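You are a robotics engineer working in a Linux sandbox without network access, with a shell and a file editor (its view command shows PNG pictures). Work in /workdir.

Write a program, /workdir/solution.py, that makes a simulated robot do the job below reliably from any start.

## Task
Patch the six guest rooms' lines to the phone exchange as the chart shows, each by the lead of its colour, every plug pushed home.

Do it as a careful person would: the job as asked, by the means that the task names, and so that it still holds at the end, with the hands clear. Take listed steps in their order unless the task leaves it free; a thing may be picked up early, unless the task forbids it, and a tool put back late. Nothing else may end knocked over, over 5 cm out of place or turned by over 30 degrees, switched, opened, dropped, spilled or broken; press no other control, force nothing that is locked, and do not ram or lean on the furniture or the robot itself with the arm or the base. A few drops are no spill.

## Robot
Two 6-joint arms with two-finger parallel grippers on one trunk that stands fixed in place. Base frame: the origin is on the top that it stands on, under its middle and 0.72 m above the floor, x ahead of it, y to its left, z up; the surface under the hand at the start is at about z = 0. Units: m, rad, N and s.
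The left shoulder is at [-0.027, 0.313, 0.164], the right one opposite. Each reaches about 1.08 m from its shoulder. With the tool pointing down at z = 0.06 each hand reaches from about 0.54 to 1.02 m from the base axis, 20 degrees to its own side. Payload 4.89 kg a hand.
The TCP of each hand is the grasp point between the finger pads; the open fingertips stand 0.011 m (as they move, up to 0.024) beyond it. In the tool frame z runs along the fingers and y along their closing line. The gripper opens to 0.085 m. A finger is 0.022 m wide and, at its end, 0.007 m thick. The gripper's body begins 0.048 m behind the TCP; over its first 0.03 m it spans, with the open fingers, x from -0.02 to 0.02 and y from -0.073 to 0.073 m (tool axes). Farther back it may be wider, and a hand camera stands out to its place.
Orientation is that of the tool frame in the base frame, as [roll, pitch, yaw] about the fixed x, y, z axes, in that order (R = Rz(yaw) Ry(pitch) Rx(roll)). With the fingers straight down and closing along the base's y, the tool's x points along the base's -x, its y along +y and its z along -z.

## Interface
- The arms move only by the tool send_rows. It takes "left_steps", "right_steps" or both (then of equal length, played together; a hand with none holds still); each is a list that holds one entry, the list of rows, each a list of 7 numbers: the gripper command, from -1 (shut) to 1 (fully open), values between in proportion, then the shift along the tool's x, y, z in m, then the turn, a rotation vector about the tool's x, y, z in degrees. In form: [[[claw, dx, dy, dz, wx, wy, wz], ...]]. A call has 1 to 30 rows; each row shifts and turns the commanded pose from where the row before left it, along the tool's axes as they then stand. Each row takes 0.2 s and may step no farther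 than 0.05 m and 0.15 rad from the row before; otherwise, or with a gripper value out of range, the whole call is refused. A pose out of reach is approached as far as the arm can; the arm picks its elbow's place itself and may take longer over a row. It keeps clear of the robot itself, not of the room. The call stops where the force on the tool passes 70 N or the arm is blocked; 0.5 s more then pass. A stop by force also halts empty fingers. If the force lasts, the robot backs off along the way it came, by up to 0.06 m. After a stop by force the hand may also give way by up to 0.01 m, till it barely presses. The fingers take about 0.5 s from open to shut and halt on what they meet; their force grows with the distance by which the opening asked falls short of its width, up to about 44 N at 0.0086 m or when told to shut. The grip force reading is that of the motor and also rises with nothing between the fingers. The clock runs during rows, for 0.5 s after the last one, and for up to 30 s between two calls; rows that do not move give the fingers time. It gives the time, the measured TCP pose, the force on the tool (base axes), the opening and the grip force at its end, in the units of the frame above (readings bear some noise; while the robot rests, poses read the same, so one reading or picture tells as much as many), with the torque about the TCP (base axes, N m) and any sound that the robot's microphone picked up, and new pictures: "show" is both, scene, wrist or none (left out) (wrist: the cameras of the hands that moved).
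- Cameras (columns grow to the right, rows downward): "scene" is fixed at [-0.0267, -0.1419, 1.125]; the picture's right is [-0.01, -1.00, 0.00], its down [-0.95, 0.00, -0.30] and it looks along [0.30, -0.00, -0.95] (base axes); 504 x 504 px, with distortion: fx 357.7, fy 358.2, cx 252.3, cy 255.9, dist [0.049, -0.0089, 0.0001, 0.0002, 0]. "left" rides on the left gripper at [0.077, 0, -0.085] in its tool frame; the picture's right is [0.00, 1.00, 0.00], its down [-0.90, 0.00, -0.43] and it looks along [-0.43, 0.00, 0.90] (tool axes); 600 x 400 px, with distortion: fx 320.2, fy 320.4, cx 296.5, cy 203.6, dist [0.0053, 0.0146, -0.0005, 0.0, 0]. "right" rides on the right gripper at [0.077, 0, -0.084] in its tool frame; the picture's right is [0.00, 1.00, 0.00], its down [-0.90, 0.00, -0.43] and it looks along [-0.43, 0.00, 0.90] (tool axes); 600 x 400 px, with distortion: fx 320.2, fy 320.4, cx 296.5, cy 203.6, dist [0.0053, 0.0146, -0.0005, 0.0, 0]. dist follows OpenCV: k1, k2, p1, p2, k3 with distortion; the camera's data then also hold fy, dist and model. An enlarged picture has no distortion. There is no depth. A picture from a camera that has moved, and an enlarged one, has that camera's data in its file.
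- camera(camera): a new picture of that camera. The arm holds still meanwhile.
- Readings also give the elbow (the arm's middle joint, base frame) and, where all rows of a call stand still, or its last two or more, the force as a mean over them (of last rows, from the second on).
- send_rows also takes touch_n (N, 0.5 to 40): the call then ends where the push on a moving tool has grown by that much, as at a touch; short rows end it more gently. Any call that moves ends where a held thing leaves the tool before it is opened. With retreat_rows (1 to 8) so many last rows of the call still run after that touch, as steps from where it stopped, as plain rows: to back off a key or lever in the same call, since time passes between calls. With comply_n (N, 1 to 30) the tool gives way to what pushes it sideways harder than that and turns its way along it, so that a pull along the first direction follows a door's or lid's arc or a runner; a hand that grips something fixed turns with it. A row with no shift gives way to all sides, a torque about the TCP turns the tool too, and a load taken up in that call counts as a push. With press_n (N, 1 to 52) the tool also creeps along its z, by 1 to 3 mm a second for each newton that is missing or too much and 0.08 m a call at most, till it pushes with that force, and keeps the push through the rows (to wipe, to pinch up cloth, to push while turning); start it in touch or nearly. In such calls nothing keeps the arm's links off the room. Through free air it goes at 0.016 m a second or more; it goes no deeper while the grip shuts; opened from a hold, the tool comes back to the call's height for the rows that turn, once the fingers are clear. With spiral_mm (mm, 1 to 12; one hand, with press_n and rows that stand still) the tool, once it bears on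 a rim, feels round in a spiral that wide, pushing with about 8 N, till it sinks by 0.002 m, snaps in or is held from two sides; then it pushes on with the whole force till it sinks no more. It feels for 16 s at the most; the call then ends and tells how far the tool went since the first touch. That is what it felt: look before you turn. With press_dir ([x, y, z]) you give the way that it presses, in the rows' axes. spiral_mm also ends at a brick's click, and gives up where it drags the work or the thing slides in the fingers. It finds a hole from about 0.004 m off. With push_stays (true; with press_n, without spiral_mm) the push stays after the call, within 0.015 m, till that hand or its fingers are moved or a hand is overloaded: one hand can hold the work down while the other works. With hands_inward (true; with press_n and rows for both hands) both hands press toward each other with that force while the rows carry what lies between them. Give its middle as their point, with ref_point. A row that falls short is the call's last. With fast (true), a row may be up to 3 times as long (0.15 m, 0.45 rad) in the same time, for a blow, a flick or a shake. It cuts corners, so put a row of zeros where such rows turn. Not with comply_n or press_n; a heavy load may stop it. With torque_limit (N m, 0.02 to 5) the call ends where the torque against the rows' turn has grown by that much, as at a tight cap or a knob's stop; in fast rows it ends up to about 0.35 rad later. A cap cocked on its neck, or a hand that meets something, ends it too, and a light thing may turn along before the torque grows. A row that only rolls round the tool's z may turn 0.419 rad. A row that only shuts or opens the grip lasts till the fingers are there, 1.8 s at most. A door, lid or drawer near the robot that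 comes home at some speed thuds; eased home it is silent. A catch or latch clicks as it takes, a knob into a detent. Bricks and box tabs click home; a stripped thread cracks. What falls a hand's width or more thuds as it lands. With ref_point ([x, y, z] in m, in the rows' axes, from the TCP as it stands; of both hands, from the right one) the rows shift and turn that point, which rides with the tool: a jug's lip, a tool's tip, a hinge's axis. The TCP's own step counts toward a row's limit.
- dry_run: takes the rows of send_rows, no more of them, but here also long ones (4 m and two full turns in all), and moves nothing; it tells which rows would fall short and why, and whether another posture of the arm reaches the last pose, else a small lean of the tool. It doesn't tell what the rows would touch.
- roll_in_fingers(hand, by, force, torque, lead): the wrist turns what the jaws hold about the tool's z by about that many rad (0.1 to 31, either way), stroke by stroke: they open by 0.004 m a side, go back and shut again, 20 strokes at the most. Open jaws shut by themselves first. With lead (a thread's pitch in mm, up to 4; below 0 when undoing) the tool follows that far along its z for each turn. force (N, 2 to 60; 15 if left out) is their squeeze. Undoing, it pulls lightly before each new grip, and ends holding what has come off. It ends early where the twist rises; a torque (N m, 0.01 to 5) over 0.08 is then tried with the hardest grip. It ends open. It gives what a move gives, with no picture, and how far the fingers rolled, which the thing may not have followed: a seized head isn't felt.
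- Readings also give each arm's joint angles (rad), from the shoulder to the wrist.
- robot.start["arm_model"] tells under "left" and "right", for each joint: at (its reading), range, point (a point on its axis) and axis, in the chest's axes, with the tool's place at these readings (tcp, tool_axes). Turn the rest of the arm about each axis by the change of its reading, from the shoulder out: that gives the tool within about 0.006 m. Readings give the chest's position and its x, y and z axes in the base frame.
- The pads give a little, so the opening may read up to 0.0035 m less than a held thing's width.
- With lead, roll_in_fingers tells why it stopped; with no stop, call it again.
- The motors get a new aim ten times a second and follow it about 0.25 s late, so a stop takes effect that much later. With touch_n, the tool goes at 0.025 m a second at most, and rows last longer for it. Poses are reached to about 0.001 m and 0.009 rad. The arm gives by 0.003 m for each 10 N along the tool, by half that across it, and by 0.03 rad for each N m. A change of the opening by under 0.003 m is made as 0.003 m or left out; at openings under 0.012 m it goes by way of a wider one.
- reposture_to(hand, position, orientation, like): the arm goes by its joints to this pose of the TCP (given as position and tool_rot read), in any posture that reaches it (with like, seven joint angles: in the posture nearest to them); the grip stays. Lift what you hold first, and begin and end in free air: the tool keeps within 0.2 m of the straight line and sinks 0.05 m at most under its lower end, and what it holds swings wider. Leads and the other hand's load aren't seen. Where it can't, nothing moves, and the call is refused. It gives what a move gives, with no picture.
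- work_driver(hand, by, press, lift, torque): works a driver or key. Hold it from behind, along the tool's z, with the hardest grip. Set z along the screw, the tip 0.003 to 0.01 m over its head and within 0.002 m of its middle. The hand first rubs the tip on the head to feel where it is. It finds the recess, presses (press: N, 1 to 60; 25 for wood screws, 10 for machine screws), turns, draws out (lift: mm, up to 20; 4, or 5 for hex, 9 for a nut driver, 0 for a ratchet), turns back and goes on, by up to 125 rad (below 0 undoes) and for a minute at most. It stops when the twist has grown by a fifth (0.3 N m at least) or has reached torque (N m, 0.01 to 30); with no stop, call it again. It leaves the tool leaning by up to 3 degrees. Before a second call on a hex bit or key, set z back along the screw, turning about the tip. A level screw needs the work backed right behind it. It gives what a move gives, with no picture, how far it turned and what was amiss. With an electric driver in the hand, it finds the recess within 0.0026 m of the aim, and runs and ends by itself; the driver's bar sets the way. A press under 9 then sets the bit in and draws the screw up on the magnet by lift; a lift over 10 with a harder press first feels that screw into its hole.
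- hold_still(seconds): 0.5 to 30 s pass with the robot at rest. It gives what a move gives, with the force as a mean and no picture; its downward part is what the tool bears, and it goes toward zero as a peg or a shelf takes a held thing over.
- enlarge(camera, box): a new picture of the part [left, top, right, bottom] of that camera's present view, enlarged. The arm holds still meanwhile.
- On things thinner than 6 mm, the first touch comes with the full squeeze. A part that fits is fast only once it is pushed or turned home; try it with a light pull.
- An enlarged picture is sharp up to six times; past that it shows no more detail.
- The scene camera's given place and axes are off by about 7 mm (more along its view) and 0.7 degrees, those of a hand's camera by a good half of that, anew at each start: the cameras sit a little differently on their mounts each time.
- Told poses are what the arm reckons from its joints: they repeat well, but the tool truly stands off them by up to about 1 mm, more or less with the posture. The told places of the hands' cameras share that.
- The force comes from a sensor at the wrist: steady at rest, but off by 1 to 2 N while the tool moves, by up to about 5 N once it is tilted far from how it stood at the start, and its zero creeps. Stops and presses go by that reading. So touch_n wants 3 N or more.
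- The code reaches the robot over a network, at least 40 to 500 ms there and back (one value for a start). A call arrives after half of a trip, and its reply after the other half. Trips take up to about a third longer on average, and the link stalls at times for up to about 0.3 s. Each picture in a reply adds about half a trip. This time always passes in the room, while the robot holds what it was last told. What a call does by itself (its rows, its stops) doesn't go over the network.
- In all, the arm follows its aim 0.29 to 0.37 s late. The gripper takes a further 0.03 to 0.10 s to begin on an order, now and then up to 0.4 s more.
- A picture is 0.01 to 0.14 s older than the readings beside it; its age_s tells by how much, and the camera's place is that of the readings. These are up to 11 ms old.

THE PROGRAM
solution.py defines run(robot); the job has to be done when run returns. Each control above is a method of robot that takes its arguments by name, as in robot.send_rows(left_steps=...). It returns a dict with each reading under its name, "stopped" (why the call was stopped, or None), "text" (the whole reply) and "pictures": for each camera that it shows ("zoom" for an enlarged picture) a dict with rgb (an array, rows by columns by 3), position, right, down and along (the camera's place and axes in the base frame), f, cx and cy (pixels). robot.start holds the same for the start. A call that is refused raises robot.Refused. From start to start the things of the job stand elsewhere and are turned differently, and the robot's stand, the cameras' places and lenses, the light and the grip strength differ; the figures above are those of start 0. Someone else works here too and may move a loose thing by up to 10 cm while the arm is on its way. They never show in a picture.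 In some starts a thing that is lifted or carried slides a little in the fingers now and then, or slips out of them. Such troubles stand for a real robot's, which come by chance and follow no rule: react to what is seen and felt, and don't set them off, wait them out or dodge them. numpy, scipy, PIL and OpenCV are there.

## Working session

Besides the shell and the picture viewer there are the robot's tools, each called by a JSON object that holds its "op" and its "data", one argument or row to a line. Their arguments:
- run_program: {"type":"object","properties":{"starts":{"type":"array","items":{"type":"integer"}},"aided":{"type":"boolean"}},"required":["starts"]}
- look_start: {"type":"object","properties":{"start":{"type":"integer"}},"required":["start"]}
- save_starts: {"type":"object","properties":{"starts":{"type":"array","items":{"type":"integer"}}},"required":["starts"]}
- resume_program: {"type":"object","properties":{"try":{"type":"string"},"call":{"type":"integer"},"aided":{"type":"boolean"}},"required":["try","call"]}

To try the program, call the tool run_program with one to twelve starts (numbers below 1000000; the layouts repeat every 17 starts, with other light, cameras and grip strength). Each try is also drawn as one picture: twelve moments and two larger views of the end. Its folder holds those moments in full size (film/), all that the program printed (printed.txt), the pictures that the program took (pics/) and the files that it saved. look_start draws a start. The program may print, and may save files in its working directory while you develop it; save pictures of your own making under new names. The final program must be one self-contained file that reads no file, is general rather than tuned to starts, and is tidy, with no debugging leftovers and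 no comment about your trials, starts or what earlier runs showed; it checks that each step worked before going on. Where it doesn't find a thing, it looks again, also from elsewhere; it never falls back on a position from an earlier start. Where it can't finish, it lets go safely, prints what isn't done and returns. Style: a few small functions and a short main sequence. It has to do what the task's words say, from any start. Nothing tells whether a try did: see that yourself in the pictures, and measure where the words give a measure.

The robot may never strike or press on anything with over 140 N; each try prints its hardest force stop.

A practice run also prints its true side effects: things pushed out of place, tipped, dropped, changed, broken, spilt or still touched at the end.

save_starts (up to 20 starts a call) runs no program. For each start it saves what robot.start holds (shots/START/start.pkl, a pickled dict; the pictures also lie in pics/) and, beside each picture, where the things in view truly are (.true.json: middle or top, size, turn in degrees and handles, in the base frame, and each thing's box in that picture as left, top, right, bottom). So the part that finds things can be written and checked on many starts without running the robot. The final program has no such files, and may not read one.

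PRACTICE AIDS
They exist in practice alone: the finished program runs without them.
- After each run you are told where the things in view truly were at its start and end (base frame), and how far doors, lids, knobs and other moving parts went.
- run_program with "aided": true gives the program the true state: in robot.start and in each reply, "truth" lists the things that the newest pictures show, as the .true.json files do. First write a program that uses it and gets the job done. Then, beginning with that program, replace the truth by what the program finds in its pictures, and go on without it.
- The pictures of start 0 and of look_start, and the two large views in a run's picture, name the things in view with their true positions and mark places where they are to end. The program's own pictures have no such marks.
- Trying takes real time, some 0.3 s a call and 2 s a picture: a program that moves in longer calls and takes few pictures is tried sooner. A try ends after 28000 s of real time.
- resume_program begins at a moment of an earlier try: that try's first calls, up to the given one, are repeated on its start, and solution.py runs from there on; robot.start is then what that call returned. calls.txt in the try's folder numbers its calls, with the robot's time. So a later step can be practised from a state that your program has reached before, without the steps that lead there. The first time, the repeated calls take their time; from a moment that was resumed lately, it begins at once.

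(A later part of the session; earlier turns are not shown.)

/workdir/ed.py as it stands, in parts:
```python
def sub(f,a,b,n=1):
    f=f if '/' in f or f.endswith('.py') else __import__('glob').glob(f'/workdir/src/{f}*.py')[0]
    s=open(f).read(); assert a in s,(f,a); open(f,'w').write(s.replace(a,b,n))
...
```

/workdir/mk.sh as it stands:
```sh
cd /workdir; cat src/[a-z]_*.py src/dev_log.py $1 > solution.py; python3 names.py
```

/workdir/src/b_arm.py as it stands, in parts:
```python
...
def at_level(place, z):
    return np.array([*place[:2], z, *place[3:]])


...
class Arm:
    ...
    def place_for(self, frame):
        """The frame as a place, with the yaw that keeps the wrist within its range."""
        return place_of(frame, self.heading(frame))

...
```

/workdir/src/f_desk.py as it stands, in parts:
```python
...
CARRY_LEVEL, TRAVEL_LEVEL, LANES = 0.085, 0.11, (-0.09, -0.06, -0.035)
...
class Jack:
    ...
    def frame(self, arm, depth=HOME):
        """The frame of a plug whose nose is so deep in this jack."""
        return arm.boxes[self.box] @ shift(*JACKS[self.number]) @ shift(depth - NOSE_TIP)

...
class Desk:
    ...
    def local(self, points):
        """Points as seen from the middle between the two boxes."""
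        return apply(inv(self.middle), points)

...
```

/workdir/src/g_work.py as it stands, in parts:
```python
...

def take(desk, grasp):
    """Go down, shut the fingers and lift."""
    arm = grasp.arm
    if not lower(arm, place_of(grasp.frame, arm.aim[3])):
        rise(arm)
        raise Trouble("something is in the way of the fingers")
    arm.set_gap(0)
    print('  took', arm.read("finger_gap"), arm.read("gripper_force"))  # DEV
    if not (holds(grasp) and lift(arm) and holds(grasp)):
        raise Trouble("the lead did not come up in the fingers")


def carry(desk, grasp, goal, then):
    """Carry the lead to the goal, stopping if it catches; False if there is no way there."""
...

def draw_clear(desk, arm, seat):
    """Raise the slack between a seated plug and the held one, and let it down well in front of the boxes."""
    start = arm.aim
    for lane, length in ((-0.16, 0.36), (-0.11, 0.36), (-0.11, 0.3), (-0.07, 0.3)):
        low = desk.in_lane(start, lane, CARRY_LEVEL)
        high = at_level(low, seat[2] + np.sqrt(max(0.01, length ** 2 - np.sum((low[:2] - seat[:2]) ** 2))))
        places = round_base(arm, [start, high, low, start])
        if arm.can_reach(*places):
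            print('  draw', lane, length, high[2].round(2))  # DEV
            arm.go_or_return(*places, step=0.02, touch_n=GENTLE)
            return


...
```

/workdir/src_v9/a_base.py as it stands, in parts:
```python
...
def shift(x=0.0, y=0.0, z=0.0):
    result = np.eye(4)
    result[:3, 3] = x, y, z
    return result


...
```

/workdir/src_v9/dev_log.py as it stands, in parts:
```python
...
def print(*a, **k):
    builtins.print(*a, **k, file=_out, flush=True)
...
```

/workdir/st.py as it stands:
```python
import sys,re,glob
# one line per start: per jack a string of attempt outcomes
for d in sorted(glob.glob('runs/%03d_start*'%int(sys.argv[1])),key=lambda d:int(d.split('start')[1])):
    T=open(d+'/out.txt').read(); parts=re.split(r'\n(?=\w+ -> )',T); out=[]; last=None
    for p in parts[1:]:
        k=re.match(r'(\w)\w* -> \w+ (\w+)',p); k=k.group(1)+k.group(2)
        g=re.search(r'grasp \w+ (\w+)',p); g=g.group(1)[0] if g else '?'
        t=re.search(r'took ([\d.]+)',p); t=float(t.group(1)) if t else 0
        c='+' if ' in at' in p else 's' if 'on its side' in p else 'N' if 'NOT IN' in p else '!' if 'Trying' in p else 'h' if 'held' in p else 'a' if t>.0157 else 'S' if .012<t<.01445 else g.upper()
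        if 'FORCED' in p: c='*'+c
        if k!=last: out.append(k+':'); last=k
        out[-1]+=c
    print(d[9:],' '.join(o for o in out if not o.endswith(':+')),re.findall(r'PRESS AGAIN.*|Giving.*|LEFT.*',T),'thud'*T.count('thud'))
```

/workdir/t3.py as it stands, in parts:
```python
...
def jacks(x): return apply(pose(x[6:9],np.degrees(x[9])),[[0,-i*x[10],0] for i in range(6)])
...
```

```bash
cd /workdir && cp -r src src_v10 && python3 st.py 31 && python3 st.py 24 && python3 st.py 27 && python3 lg.py 24_62 -a -r && cat v/x.txt && ls runs/024_start62 runs/024_start62/film
```

```text
start1011 b114:C+ ['LEFT 6 A 414 618.8'] 
start1014 b114:RRRRRRRRRRRR y112:RR+ yA:!C+ ['LEFT 4 A 711 1087.7'] 
start1031 b114:RRRRRR+ y112:RR+ ['LEFT 6 A 639 905.1'] 
start1048 b114:RRRRRRRR+ y112:R+ ['LEFT 6 A 660 1023.7'] 
start1065 b114:+C!+ y112:+!CCCRSCSSa!! ['LEFT 5 B 1097 1264.6'] 
start1082 b114:+!!C+ y112:+!!C!!C!!C+ ['LEFT 6 B 1016 1324.8'] 
start1099 b114:+C+ y112:+!!!!!C+ ['LEFT 6 B 1062 953.7'] 
start1116 b114:RRRRRR+ y112:R+ ['LEFT 6 A 627 824.5'] 
start1133 b114:RRRRRRRRR+ y112:RR+ ['LEFT 6 A 691 971.9'] 
start1150 b114:+C+ y112:+!!!!C!!ChaCC ['LEFT 5 B 1176 1337.0'] 
start1167 b114:RRRRRR!CRC!C y112:RR+ ['LEFT 4 A 664 1091.7'] 
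start1184 b114:RRRRRR+ y112:R+ ['LEFT 6 A 619 866.9'] 
start51 r111:R+ g113:C+ ['LEFT [] 594 1155.7'] 
start52 pD:SSSSSSSSSSS+ yA:C+ b114:C+ g113:C+ ['LEFT [] 802 1578.3'] 
start55 p116:CS+ ['LEFT [] 608 1010.3'] 
start56 yA:R+ gE:R+ ['LEFT [] 610 1031.7'] 
start57 pD:C+ ['LEFT [] 572 1012.4'] 
start58  ['PRESS AGAIN room 115 0.01055206886609299', 'LEFT [] 568 963.6'] 
start61 r111:R+ ['LEFT [] 569 1103.5'] 
start62 b114:+!C+ y112:++ pD:R+ ['PRESS AGAIN exchange F 0.010811159402074184', 'LEFT [] 1255 1171.4'] 
start63 y112:DC+ pD:a+ wF:C+ ['LEFT [] 631 1005.5'] 
start64 r111:CC+ ['LEFT [] 583 953.0'] 
start65 g113:!C!C+ ['LEFT [] 698 1037.1'] 
start66  ['LEFT [] 545 1019.4'] 
start53  ['LEFT [] 546 982.6'] 
start54  ['LEFT [] 549 910.1'] 
start59 b114:C+ rB:CSS+ ['LEFT [] 638 1020.6'] 
start60  ['LEFT [] 545 1011.7'] 
start67 pD:!!+ ['LEFT [] 588 982.6'] 
start69 p116:C+ pD:C+ yA:C+ b114:C+ g113:C+ ['LEFT [] 646 1135.7'] 
start72 b114:C+ ['PRESS AGAIN room 115 0.010979001604332617', 'LEFT [] 580 982.7'] 
start75 b114:!+ ['LEFT [] 570 1099.3'] 
start79 b114:+C+ y112:+!!!!!!!!!C!! y112:!!!!!!!!!!!! ['Giving up: the left arm did not get out of the way.', "LEFT ['room 112'] 3465 2282.1"] 
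start80 p116:C+ pD:C+ r111:NR+ ['LEFT [] 702 1251.6'] 
start81 r111:CC+ g113:R+ ['LEFT [] 719 1066.5'] 
start82 g113:R+ ['LEFT [] 585 1011.5'] 
== runs/024_start62
   !! 28 ["left hand out of reach, approached as far as the arm can: row 16 (row 16: the arm would meet the robot's body; short by 0.003 m and 0.0 rad)"]
reach left ['', '', '', '45', '012345', '012345', '012345', '012345', '012345', '012345', '012345', '012345']
reach right ['5', '2345', '12345', '012345', '012345', '012345', '012345', '012345', '012345', '012345', '012345', '012345']
blue>114@339 | left direct 0.87 [221 317 7] [0 0 0] 0.02 | took 0.0152 22.9 | held 0.91 x -0.6 z 0.2 pitch 0.3 gap 0.0149 | in at 0.0 0.0 | OTHER JACK
blue>114@363 | right cord 0.00 [-66 131 3] [52 0 0] 0.018000000000000002 | took 0.0036 22.3 | T: no free spot is in reach.
blue>114@666 | right cord 0.00 [-76 119 6] [41 12 0] 0.018000000000000002 | took 0.0032 22.8 | lay 5.7 20 [-114 32 7] 21
blue>114@883 | right direct 0.86 [-47 97 7] [39 0 0] 0.02 | took 0.0149 23.2 | held 0.57 x 0.0 z 0.0 pitch 0.4 gap 0.0149 | in at 0.0 0.0
yellow>112@914 | left direct 0.87 [194 384 7] [6 0 0] 0.02 | took 0.0149 22.5 | held 1.07 x -0.3 z -0.1 pitch 0.3 gap 0.0149 | in at 0.0 0.0 | OTHER JACK
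yellow>112@940 | right direct 0.80 [34 282 7] [-129 0 0] 0.026000000000000002 | took 0.0152 23.1 | held 0.86 x 3.8 z 0.7 pitch -0.3 gap 0.0152 | held 0.86 x 3.9 z 0.8 pitch -0.3 gap 0.0152 | in at 0.0 0.0
purple>116@979 | left direct 0.90 [193 235 7] [-4 0 0] 0.02 | took 0.0152 22.9 | held 0.36 x -0.2 z 0.0 pitch 0.3 gap 0.0152 | in at 0.0 0.0
purple>D@1007 | left relay 0.94 [108 248 7] [6 12 0] 0.026000000000000002 | took 0.0149 23.1 | lay 1.5 0 [89 308 7] 36
purple>D@1023 | left direct 0.94 [84 301 7] [41 7 -0] 0.026000000000000002 | took 0.0152 22.6 | held 0.77 x -0.9 z -0.4 pitch 1.3 gap 0.0152 | draw -0.11 0.36 0.34 | held 0.74 x -0.7 z -0.2 pitch 1.3 gap 0.0149 | in at 0.0 0.0
white>F@1061 | right direct 0.72 [72 -415 7] [0 0 0] 0.02 | took 0.0152 22.9 | held 0.82 x 0.8 z -1.0 pitch 0.0 gap 0.0149 | in at 0.0 0.0
white>115@1089 | left direct 0.93 [-53 -426 7] [-47 0 0] 0.026000000000000002 | took 0.0149 22.9 | held -0.09 x -0.8 z 0.0 pitch 1.2 gap 0.0149 | in at 0.0 0.0
green>E@1117 | right direct 0.96 [-48 -257 7] [0 7 0] 0.02 | took 0.0152 23.2 | held 0.78 x -0.6 z 0.4 pitch 0.6 gap 0.0152 | in at 0.0 0.0
green>113@1142 | right direct 0.95 [-31 -292 7] [-17 7 0] 0.026000000000000002 | took 0.0149 22.5 | held 0.71 x -0.9 z 0.5 pitch 0.9 gap 0.0149 | in at 0.0 0.0
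red>B@1167 | right direct 0.94 [163 -362 7] [9 0 0] 0.02 | took 0.0149 22.7 | held 0.98 x -1.2 z 0.0 pitch 0.7 gap 0.0149 | in at 0.0 0.0
red>111@1191 | right direct 0.79 [-39 -328 9] [123 -15 10] 0.02 | took 0.0156 22.9 | held 0.42 x -0.5 z 0.9 pitch -0.6 gap 0.0152 | in at 0.0 0.0 | PRESS AGAIN F 0.010811159402074184 | LEFT [] 1255 1171.4

def run(robot):
    robot = Tap(robot); desk = Desk(robot); robot.desk = desk
    mode = round(robot.start['pictures']['scene']['f'] * 10) % 5 > 1
    print('MODE', 'A' if mode else 'B')
    global CAP
    CAP = 420
    get_to_know(desk)
    order = order_leads(desk)
    for colour in order[:3]:
        jacks = [jack for jack in ALL_JACKS if desk.wanted[jack] == colour and desk.hands[jack]]
        while (empty := [jack for jack in jacks if jack not in desk.seated]) and connect(desk, colour, empty[:1] if mode else empty):
            pass
    desk.survey(apply(desk.middle, (-0.06, 0, 0)), 0.17)
    finish(desk)
    print('LEFT', len(desk.seated), 'A' if mode else 'B', robot.n, robot.state['time'])
runs/024_start62:
calls.txt
dry.txt
film
film.png
log.pkl
log01236.pkl
out.txt
pics
printed.txt
solution.py

runs/024_start62/film:
00_0s.png
01_35s.png
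02_69s.png
03_105s.png
04_150s.png
05_238s.png
06_375s.png
07_542s.png
08_730s.png
09_857s.png
10_1023s.png
11_1171s.png
```

View /workdir/runs/024_start62/film.png

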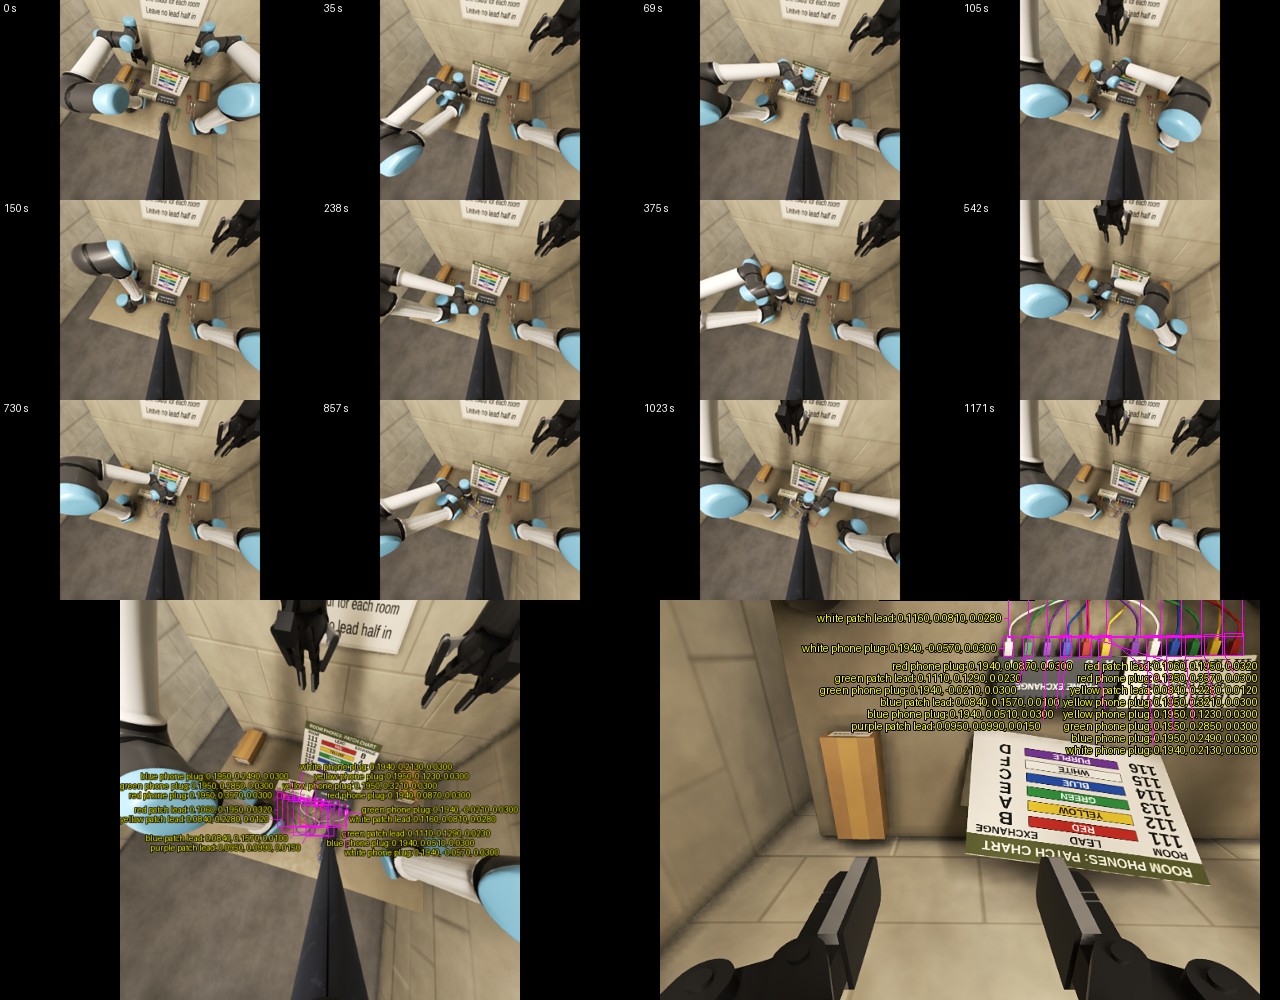

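```bash
cd /workdir && python3 lg.py 31_1065 31_1082 31_1099 31_1150 -a; cat sv.py sh.py mont.py rs.py ed.py
```

```text
== runs/031_start1065
   !! 28 ["left hand out of reach, approached as far as the arm can: row 16 (row 16: the arm would meet the robot's body; short by 0.003 m and 0.0 rad)"]
purple>116@329 | left direct 0.89 [194 235 7] [-13 0 0] 0.02 | took 0.0152 24.8 | held 0.32 x -0.3 z -0.1 pitch 0.7 gap 0.0148 | in at 0.0 0.0
purple>D@353 | left direct 0.90 [115 242 7] [2 0 0] 0.026000000000000002 | took 0.0148 24.9 | held 0.82 x -0.8 z -0.2 pitch 0.7 gap 0.0148 | draw -0.11 0.36 0.34 | held 0.80 x -1.1 z -0.2 pitch 0.7 gap 0.0148 | in at 0.0 0.0
blue>114@383 | left direct 0.87 [221 316 7] [0 0 0] 0.02 true [-0.2 -0.1 -0 ] 90 | took 0.0152 24.9 | held 0.95 x -0.1 z -0.2 pitch 0.4 gap 0.0148 true [1.2 -0 -0.4] 90 | in at 0.0 0.0 | OTHER JACK
blue>114@407 | right cord 0.00 [-62 131 3] [56 0 0] 0.018000000000000002 true [-0.2 0.2 -0 ] 90 | took 0.0032 25.1 | hoist 0.13 [-56 102 147]
blue>114@449 | T: the plug is no longer there.
blue>114@467 | right direct 0.86 [-29 176 7] [9 0 0] 0.026000000000000002 true [-1.1 -1.1 4 ] 74 | took 0.0152 24.8 | held 0.25 x -0.1 z 1.8 pitch 14.4 gap 0.0152 true [-1.9 0.2 2.4] 75 | in at 0.0 0.0
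yellow>112@512 | left direct 0.87 [195 383 7] [6 0 0] 0.02 true [0.4 0.5 -0 ] 90 | took 0.0152 25.2 | held 1.05 x 0.1 z 0.3 pitch 0.1 gap 0.0148 true [0.8 0.2 0.4] 90 | in at 0.0 0.0 | OTHER JACK
yellow>112@539 | T: no hand fits around the lead.
yellow>112@550 | right cord 0.00 [-149 76 3] [133 0 0] 0.018000000000000002 true [0.3 -0.7 -0 ] 90 | took 0.0029 24.4 | hoist 0.23 [-88 28 174] | !! 603 touch 
yellow>112@608 | right cord 0.00 [-103 120 3] [33 0 0] 0.018000000000000002 true [-1.5 -0.3 1 ] 90 | took 0.0032 24.3 | hoist 0.12 [-85 91 135]
yellow>112@746 | right cord 0.00 [-92 129 6] [31 -12 0] 0.018000000000000002 true [-1.2 0 3 ] 90 | took 0.0029 24.9 | lay 4.8 0 [-105 29 7] -9
yellow>112@865 | left relay 0.83 [-64 109 10] [45 -38 -0] 0.026000000000000002 true [-0.2 -0.3 2 ] 81 | took 0.0152 24.5 | lay 3.0 -20 [-108 95 7] 55
yellow>112@885 | right direct 0.88 [-114 108 7] [30 7 0] 0.026000000000000002 true [-1.7 -0.7 1 ] 86 | took 0.0141 24.9 | lay 16.0 -20 [-33 -295 7] -80 TIPPED | !! 1006 touch 
yellow>112@1008 | right cord 0.68 [-65 -227 3] [-63 0 0] 0.018000000000000002 true [2.2 -0.3 14 ] 90 | took 0.0025 24.9 | lay 0.9 0 [62 -325 7] -43
yellow>112@1024 | right direct 0.84 [33 -271 8] [-31 7 10] 0.02 true [-0.8 -0.9 1 ] 90 | took 0.0141 24.3 | lay 8.9 0 [41 -304 7] -42 TIPPED
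yellow>112@1043 | right direct 0.86 [23 -278 7] [-38 7 0] 0.026000000000000002 true [-0.7 0.4 1 ] 90 | took 0.0141 24.8 | lay 2.9 0 [109 -305 7] -28 TIPPED
yellow>112@1059 | right direct 0.83 [105 -302 7] [-30 7 0] 0.026000000000000002 true [-3.3 0.2 5 ] 76 | took 0.0188 25.1 | lay 3.6 0 [32 -307 7] -50 TIPPED
yellow>112@1075 | T: the plug is no longer there.
yellow>112@1082 | T: the plug is no longer there | Not done: 111 is not patched | Not done: 112 is not patched | Not done: 113 is not patched | Not done: 115 is not patched | Not done: B is not patched | Not done: E is not patched | Not done: F is not patched | LEFT 5 B 1097 1264.6
== runs/031_start1082
purple>116@324 | left direct 0.90 [194 237 7] [-11 0 0] 0.02 | took 0.0148 26.8 | held 0.32 x -1.1 z -0.2 pitch 0.3 gap 0.0148 | in at 0.0 0.0
purple>D@348 | left direct 0.89 [115 244 7] [2 0 0] 0.026000000000000002 | took 0.0153 27.3 | held 0.72 x -0.7 z 0.5 pitch -0.1 gap 0.0148 | draw -0.11 0.36 0.34 | held 0.72 x -0.8 z 0.4 pitch -0.1 gap 0.0148 | in at 0.0 0.0
blue>114@378 | left direct 0.90 [220 317 7] [0 0 0] 0.02 true [-0.6 -0.4 -0 ] 90 | took 0.0148 26.9 | held 0.83 x -0.3 z 0.0 pitch -0.3 gap 0.0148 true [-1.1 0.4 0.8] 90 | in at 0.0 0.0 | OTHER JACK
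blue>114@402 | T: no hand fits around the lead.
blue>114@421 | T: no hand fits around the lead.
blue>114@430 | right cord 0.00 [-48 155 6] [59 -12 -0] 0.018000000000000002 true [-0.1 0 -0 ] 90 | took 0.0015 26.9 | lay 5.5 0 [-107 96 7] 69
blue>114@476 | right direct 0.86 [-83 123 7] [66 0 0] 0.026000000000000002 true [-0.9 -0 0 ] 90 | took 0.0153 26.5 | held 0.61 x -0.3 z 0.0 pitch 0.0 gap 0.0148 true [-0.6 -0.4 0.3] 90 | in at 0.0 0.0
yellow>112@510 | left direct 0.92 [193 385 7] [6 0 0] 0.02 true [-0.5 -0.2 -0 ] 90 | took 0.0148 27.0 | held 0.87 x -0.3 z 0.4 pitch -0.4 gap 0.0148 true [-0.7 0.5 0.2] 90 | in at 0.0 0.0 | OTHER JACK
yellow>112@536 | T: no hand fits around the lead.
yellow>112@545 | right cord 0.00 [-150 78 3] [134 0 0] 0.018000000000000002 true [0.2 -0.2 -0 ] 90 | took 0.0028 26.7 | !! 583 touch | !! 589 touch | T: the lead did not come up in the fingers.
yellow>112@592 | right cord 0.00 [-80 136 6] [41 -12 0] 0.018000000000000002 true [0.4 1.5 -0 ] 90 | took 0.0028 26.6 | lay 6.7 0 [-92 -72 7] -69
yellow>112@811 | right cord 0.88 [-90 10 3] [-31 0 0] 0.018000000000000002 true [-2.3 2.7 4 ] 71 | !! 830 touch | T: something is in the way of the fingers.
yellow>112@831 | left cord 0.00 [-142 30 6] [-35 12 0] 0.018000000000000002 true [-0.4 1.5 3 ] 75 | !! 869 touch | took 0.0 22.4 | T: the lead did not come up in the fingers.
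yellow>112@872 | left cord 0.00 [-119 49 6] [-76 12 -0] 0.018000000000000002 true [-2 0.1 3 ] 75 | took 0.0024 26.8 | lay 2.4 0 [-146 -14 7] -96
yellow>112@906 | right relay 0.72 [-61 28 8] [52 -25 0] 0.026000000000000002 true [-1.6 1.3 3 ] 73 | took 0.0153 26.8 | !! 925 touch | !! 930 touch | T: the lead did not come up in the fingers.
yellow>112@934 | left cord 0.66 [-103 -2 3] [-19 0 0] 0.018000000000000002 true [-2.8 2.1 3 ] 72 | took 0.0024 26.6 | !! 947 touch | !! 950 touch | T: the lead did not come up in the fingers.
yellow>112@954 | left cord 0.63 [-113 -23 3] [131 0 0] 0.018000000000000002 true [-1.8 2.2 4 ] 70 | !! 972 touch | took 0.0032 27.0 | lay 0.7 0 [-230 22 7] 151
yellow>112@979 | right direct 0.88 [-125 23 7] [77 7 0] 0.026000000000000002 true [-2.3 -0.2 2 ] 81 | took 0.0153 26.9 | held 0.39 x -2.6 z 2.7 pitch 6.7 gap 0.0153 true [-3.3 -0.7 3.5] 81 | in at 0.0 0.0 | Not done: 111 is not patched | Not done: 113 is not patched | Not done: 115 is not patched | Not done: B is not patched | Not done: E is not patched | Not done: F is not patched | LEFT 6 B 1016 1324.8
== runs/031_start1099
purple>116@324 | left direct 0.92 [196 236 7] [-11 0 0] 0.02 | took 0.0148 44.1 | held 0.17 x -0.4 z -0.2 pitch 0.3 gap 0.0148 | in at 0.0 0.0
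purple>D@348 | left direct 0.90 [116 243 7] [2 0 0] 0.026000000000000002 | took 0.0148 43.8 | held 0.70 x -0.3 z -0.2 pitch -0.3 gap 0.0148 | draw -0.11 0.36 0.34 | held 0.69 x -0.4 z 0.3 pitch 0.0 gap 0.0148 | in at 0.0 0.0
blue>114@378 | left direct 0.87 [222 316 7] [0 0 0] 0.02 true [-0.3 -0.7 0 ] 90 | took 0.0148 44.4 | held 0.71 x -0.6 z 0.4 pitch -3.1 gap 0.0148 true [0.5 -0.1 0.4] 94 | in at 0.0 0.0 | OTHER JACK
blue>114@402 | right cord 0.00 [-56 139 3] [58 0 0] 0.018000000000000002 true [-1.3 -1.2 -0 ] 90 | took 0.0032 43.5 | lay 3.9 0 [-106 99 7] 68
blue>114@439 | right direct 0.86 [-75 142 7] [66 0 0] 0.026000000000000002 true [0.3 -1.2 -0 ] 90 | took 0.0148 43.6 | held 0.47 x 0.2 z -0.2 pitch 0.7 gap 0.0151 true [0.3 0.1 0.4] 90 | in at 0.0 0.0
yellow>112@472 | left direct 0.89 [196 384 7] [6 0 0] 0.02 true [0.3 -0.1 -0 ] 90 | took 0.0148 44.1 | held 0.84 x -0.8 z 0.1 pitch -0.3 gap 0.0148 true [-0.5 -0.3 -0.4] 90 | in at 0.0 0.0 | OTHER JACK
yellow>112@498 | T: no hand fits around the lead.
yellow>112@505 | T: no hand fits around the lead.
yellow>112@524 | right cord 0.00 [-149 78 3] [133 0 0] 0.018000000000000002 true [-0.4 -2.5 -0 ] 90 | took 0.002 43.8 | !! 576 touch | !! 582 touch | T: the lead did not come up in the fingers.
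yellow>112@585 | T: no hand fits around the lead.
yellow>112@616 | right cord 0.00 [-79 141 6] [42 -12 0] 0.018000000000000002 true [-0.6 -0.3 -0 ] 90 | took 0.0 34.5 | T: the lead did not come up in the fingers.
yellow>112@817 | left cord 0.00 [-127 123 10] [28 -38 0] 0.018000000000000002 true [1.5 0.4 -0 ] 90 | took 0.0016 43.7 | hoist 0.12 [-141 69 132]
yellow>112@995 | right direct 0.87 [-62 141 8] [31 7 10] 0.02 true [0.4 0.1 -0 ] 90 | took 0.0151 44.0 | held 0.42 x 0.9 z 0.7 pitch 0.7 gap 0.0151 true [1.5 -0.3 0.8] 90 | in at 0.0 0.0 | Not done: 111 is not patched | Not done: 113 is not patched | Not done: 115 is not patched | Not done: B is not patched | Not done: E is not patched | Not done: F is not patched | LEFT 6 B 1062 953.7
== runs/031_start1150
   !! 24 ["left hand out of reach, approached as far as the arm can: row 17 (row 17: the arm would meet the robot's body; short by 0.003 m and 0.0 rad)"]
purple>116@328 | left direct 0.89 [193 237 7] [-13 0 0] 0.02 | took 0.0153 27.7 | held 0.40 x -0.2 z -0.3 pitch 0.7 gap 0.0148 | in at 0.0 0.0
purple>D@352 | left direct 0.90 [116 242 7] [2 0 0] 0.026000000000000002 | took 0.0148 28.0 | held 0.87 x -0.8 z 0.2 pitch 0.3 gap 0.0148 | draw -0.11 0.36 0.34 | held 0.86 x -0.9 z -0.3 pitch -1.4 gap 0.0148 | in at 0.0 0.0
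blue>114@382 | left direct 0.88 [220 317 7] [0 0 0] 0.02 true [-0.5 -0.3 -0 ] 90 | took 0.0148 27.3 | held 0.96 x -0.6 z -0.1 pitch 0.3 gap 0.0148 true [-0.5 0.1 0.2] 90 | in at 0.0 0.0 | OTHER JACK
blue>114@406 | right cord 0.00 [-57 140 3] [58 0 0] 0.018000000000000002 true [-1.7 -0.8 -0 ] 90 | took 0.0032 28.6 | lay 3.9 0 [-108 99 7] 68
blue>114@452 | right direct 0.86 [-78 145 7] [67 0 0] 0.026000000000000002 true [-1.2 0.7 -0 ] 90 | took 0.0148 28.1 | held 0.63 x -0.2 z 0.2 pitch 0.0 gap 0.0153 true [-1.5 -0.1 0.4] 90 | in at 0.0 0.0
yellow>112@483 | left direct 0.88 [193 385 7] [6 0 0] 0.02 true [0.3 -0 -0 ] 90 | took 0.0148 28.3 | held 1.04 x 0.4 z 0.7 pitch -1.7 gap 0.0148 true [1.1 -0.2 0.5] 92 | in at 0.0 0.0 | OTHER JACK
yellow>112@509 | T: no hand fits around the lead.
yellow>112@518 | right cord 0.00 [-150 79 3] [135 0 0] 0.018000000000000002 true [-1 -1.4 -0 ] 90 | took 0.0028 28.0 | !! 552 touch | !! 558 touch | T: the lead did not come up in the fingers.
yellow>112@561 | T: no hand fits around the lead.
yellow>112@614 | right cord 0.00 [-104 122 3] [22 0 0] 0.018000000000000002 true [-1 0.5 -0 ] 90 | took 0.0008 27.6 | T: the lead did not come up in the fingers.
yellow>112@712 | right cord 0.00 [-89 131 6] [35 -12 0] 0.018000000000000002 true [-0.7 0.1 -0 ] 90 | took 0.0028 27.9 | lay 4.5 0 [-97 50 7] 5
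yellow>112@932 | right direct 0.75 [-85 97 7] [30 7 0] 0.026000000000000002 true [0.1 0.7 -0 ] 90 | took 0.0148 27.9 | !! 981 touch | T: the lead caught or slipped on the way.
yellow>112@986 | right direct 0.85 [-73 107 8] [29 7 -10] 0.02 true [-1.3 0 -0 ] 90 | !! 999 touch | T: something is in the way of the fingers.
yellow>112@1000 | right cord 0.63 [-103 85 3] [30 0 0] 0.018000000000000002 true [-0.9 0.6 0 ] 90 | took 0.0028 27.6 | lay 2.3 0 [-102 38 7] 10
yellow>112@1031 | right direct 0.90 [-102 49 7] [-2 7 0] 0.026000000000000002 true [-2.1 -0.3 3 ] 74 | took 0.0153 27.6 | held -0.01 x -0.6 z 3.0 pitch 15.3 gap 0.0153 true [-2.1 0.9 2.6] 74 | lay 16.6 -20 [-87 -302 7] -82 TIPPED
yellow>112@1101 | left relay 0.67 [-96 -271 7] [-75 0 0] 0.026000000000000002 true [-5.6 -0.7 10 ] 72 | took 0.0196 27.8 | lay 9.5 0 [48 -297 7] -35 TIPPED
yellow>112@1125 | right cord 0.59 [-56 -216 3] [-56 0 0] 0.018000000000000002 true [-2.5 1.7 2 ] 81 | took 0.0024 28.0 | lay 0.7 0 [58 -321 7] -46
yellow>112@1143 | right cord 0.00 [-64 -203 3] [-76 0 0] 0.018000000000000002 true [0.7 0.8 2 ] 81 | took 0.0024 27.4 | lay 2.1 0 [39 -332 7] -56 | Not done: 111 is not patched | Not done: 112 is not patched | Not done: 113 is not patched | Not done: 115 is not patched | Not done: B is not patched | Not done: E is not patched | Not done: F is not patched | LEFT 5 B 1176 1337.0
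from devlib import *
# surveys only: sv.py cols,w run:a-b[/step]
o=sys.argv[1].split(','); ims=[]; lab=[]
for a in sys.argv[2:]:
    r,ns=a.split(':'); r=f"runs/{int(r.split('_')[0]):03d}_start{r.split('_')[1]}"; ns,st=(ns.split('/')+['1'])[:2]
    R=[(int(x.split('-')[0]),int(x.split('-')[-1])) for x in ns.split(',')]
    for l in [l for l in pics(r,'survey') if any(x<=l['n']<=y for x,y in R)][::int(st)]:
        ims.append(l['pic']['rgb']); lab.append(f"{r[14:]} {l['n']}")
mont(ims,'v/a.png',int(o[0]),int(o[1]),int(o[1])*2//3,lab); print(len(ims))
from devlib import *
# usage: sh.py cols,w[,L] run:n,n,n-m ...
o=sys.argv[1].split(','); ims=[]; lab=[]
for a in sys.argv[2:]:
    r,ns=a.split(':'); r=glob.glob(f"runs/{int(r.split('_')[0]):03d}_start{r.split('_')[1]}")[0]
    R=[(int(x.split('-')[0]),int(x.split('-')[-1])) for x in ns.split(',')]
    for l in pics(r):
        if any(x<=l['n']<=y for x,y in R):
            q=annotated(l)[:2 if len(o)>2 else 1]; ims+=q; lab+=[f"{r[5:]} {l['n']} {l['tag']} {l['side']}"]*len(q)
mont(ims,'v/a.png',int(o[0]),int(o[1]),int(o[1])*2//3,lab); print(len(ims))
import sys
from PIL import Image, ImageDraw
def mont(files,out,cols=3,w=600,h=400,labels=None):
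    n=len(files); M=Image.new('RGB',(w*min(cols,n),h*((n+cols-1)//cols)))
    for i,f in enumerate(files):
        im=Image.open(f).convert('RGB') if isinstance(f,str) else Image.fromarray(f)
        s=min(w/im.width,h/im.height); im=im.resize((int(im.width*s),int(im.height*s)),Image.LANCZOS)
        lab=labels[i] if labels else (f.split('/')[-1] if isinstance(f,str) else str(i))
        ImageDraw.Draw(im).text((2,2),lab,fill=(0,255,255))
        M.paste(im,(w*(i%cols),h*(i//cols)))
    M.save(out)
if __name__=='__main__':
    c,w,h=map(int,sys.argv[2].split(','))
    mont(sys.argv[3:],sys.argv[1],c,w,h)
"""rs.py RUN CALL 'code': build solution.py that resumes with the logged knowledge."""
from devlib import *
import os,textwrap
run,n,code=sys.argv[1],int(sys.argv[2]),sys.argv[3]
L=pics(run); desk,S,l=desk_at(run,n); st=pickle.load(open('shots/0/start.pkl','rb'))
K={s:[x for x in L if x['side']==s and x.get('tint') is not None][0] for s in('left','right')}
T=open('runs/'+run+'/out.txt').read(); m=re.findall(r'chart \S+ \[\s*(\S+)\s+(\S+)\s*\] (\S+)',T)[-1]
seen={}
for x in [x for x in L if x['tag']=='survey' and x['n']<=l['n']][:4]+[l]:
    seen.update({p.colour:p.frame[:3,3].tolist() for p in sight_of(x).plugs if p.is_clear})
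D=dict(arms={s:[K[s]['mount'].tolist(),np.array(K[s]['boxes']).tolist(),K[s]['tint'].tolist()] for s in K},chart=[float(v) for v in m],
  model={s:{'point':np.array(st['arm_model'][s]['point']).tolist()} for s in K},seen=seen,
  hands=[[(a.side=='right',[i for i,g in enumerate(JACK_GRIPS) if g is h][0]) for a,h in desk.hands[j]] for j in ALL_JACKS],
  wanted=[desk.wanted[j] for j in ALL_JACKS],seated=[j in desk.seated for j in ALL_JACKS])
open('v/x.txt','w').write(f'''
D = {D!r}
def run(robot):
    robot = Tap(robot); now = robot.hold_still(seconds=0.5); robot.start = dict(now, arm_model=D['model'])
    desk = Desk(robot); robot.desk = desk; robot.n += {n}
    for a in desk.arms:
        a.mount, a.boxes, a.table_tint = map(np.array, D['arms'][a.side]); a.aim = a.place_for(a.frame); a.gap = float(a.read('finger_gap').clip(0.018, 0.085))
        if apart(a.frame, frame_of(rest_place(a))) < 0.02: desk.working.discard(a)
    b = np.mean(desk.arms[1].boxes, 0); desk.middle = pose((*b[:2, 3], 0), yaw_of(b))
    desk.solids = [*map(box_solid, desk.arms[1].boxes), chart_solid(pose((*D['chart'][:2], 0), D['chart'][2]))]
    desk.last_seen = {{c: np.array(p) for c, p in D['seen'].items()}}
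    for j, h, w, s in zip(ALL_JACKS, D['hands'], D['wanted'], D['seated']):
        desk.hands[j] = [(desk.arms[r], JACK_GRIPS[i]) for r, i in h]; desk.wanted[j] = w
        if s: desk.seat(j)
'''+textwrap.indent(code,'    ')+'\n')
os.system('sh mk.sh v/x.txt'); print(D['seated'])
def sub(f,a,b,n=1):
    f=f if '/' in f or f.endswith('.py') else __import__('glob').glob(f'/workdir/src/{f}*.py')[0]
    s=open(f).read(); assert a in s,(f,a); open(f,'w').write(s.replace(a,b,n))
def cut(f,a,b,new=''):
    f=__import__('glob').glob(f'/workdir/src/{f}*.py')[0]; s=open(f).read(); i=s.index(a); j=s.index(b,i); open(f,'w').write(s[:i]+new+s[j:])
```

```bash
cd /workdir && cat > /tmp/e.py <<'EOF'
from ed import *
sub('g_', '''def draw_clear(desk, arm, seat):''', '''def tow(desk, grasp):
    """Draw a lead along the whole front of the boxes, so that its loose end comes to lie in the open."""
    side = np.sign(desk.local(grasp.frame[:3, 3])[1])
    ends = [desk.middle @ shift(lane, -side * y) @ grasp.grip for y in (0.26, 0.21) for lane in LANES]
    any(carry(desk, grasp, at_level(grasp.arm.place_for(end), CARRY_LEVEL), []) for end in ends)
    print('  tow', (desk.local(grasp.arm.aim[:3]) * 1e3).round())  # DEV


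def draw_clear(desk, arm, seat):''')
sub('g_', '''            take(desk, grasp)
''', '''            take(desk, grasp)
            if grasp.jack in jacks[1:]:
                tow(desk, grasp)
''')
EOF
PYTHONPATH=. python3 /tmp/e.py && sh mk.sh
```

```text
(no output)
```

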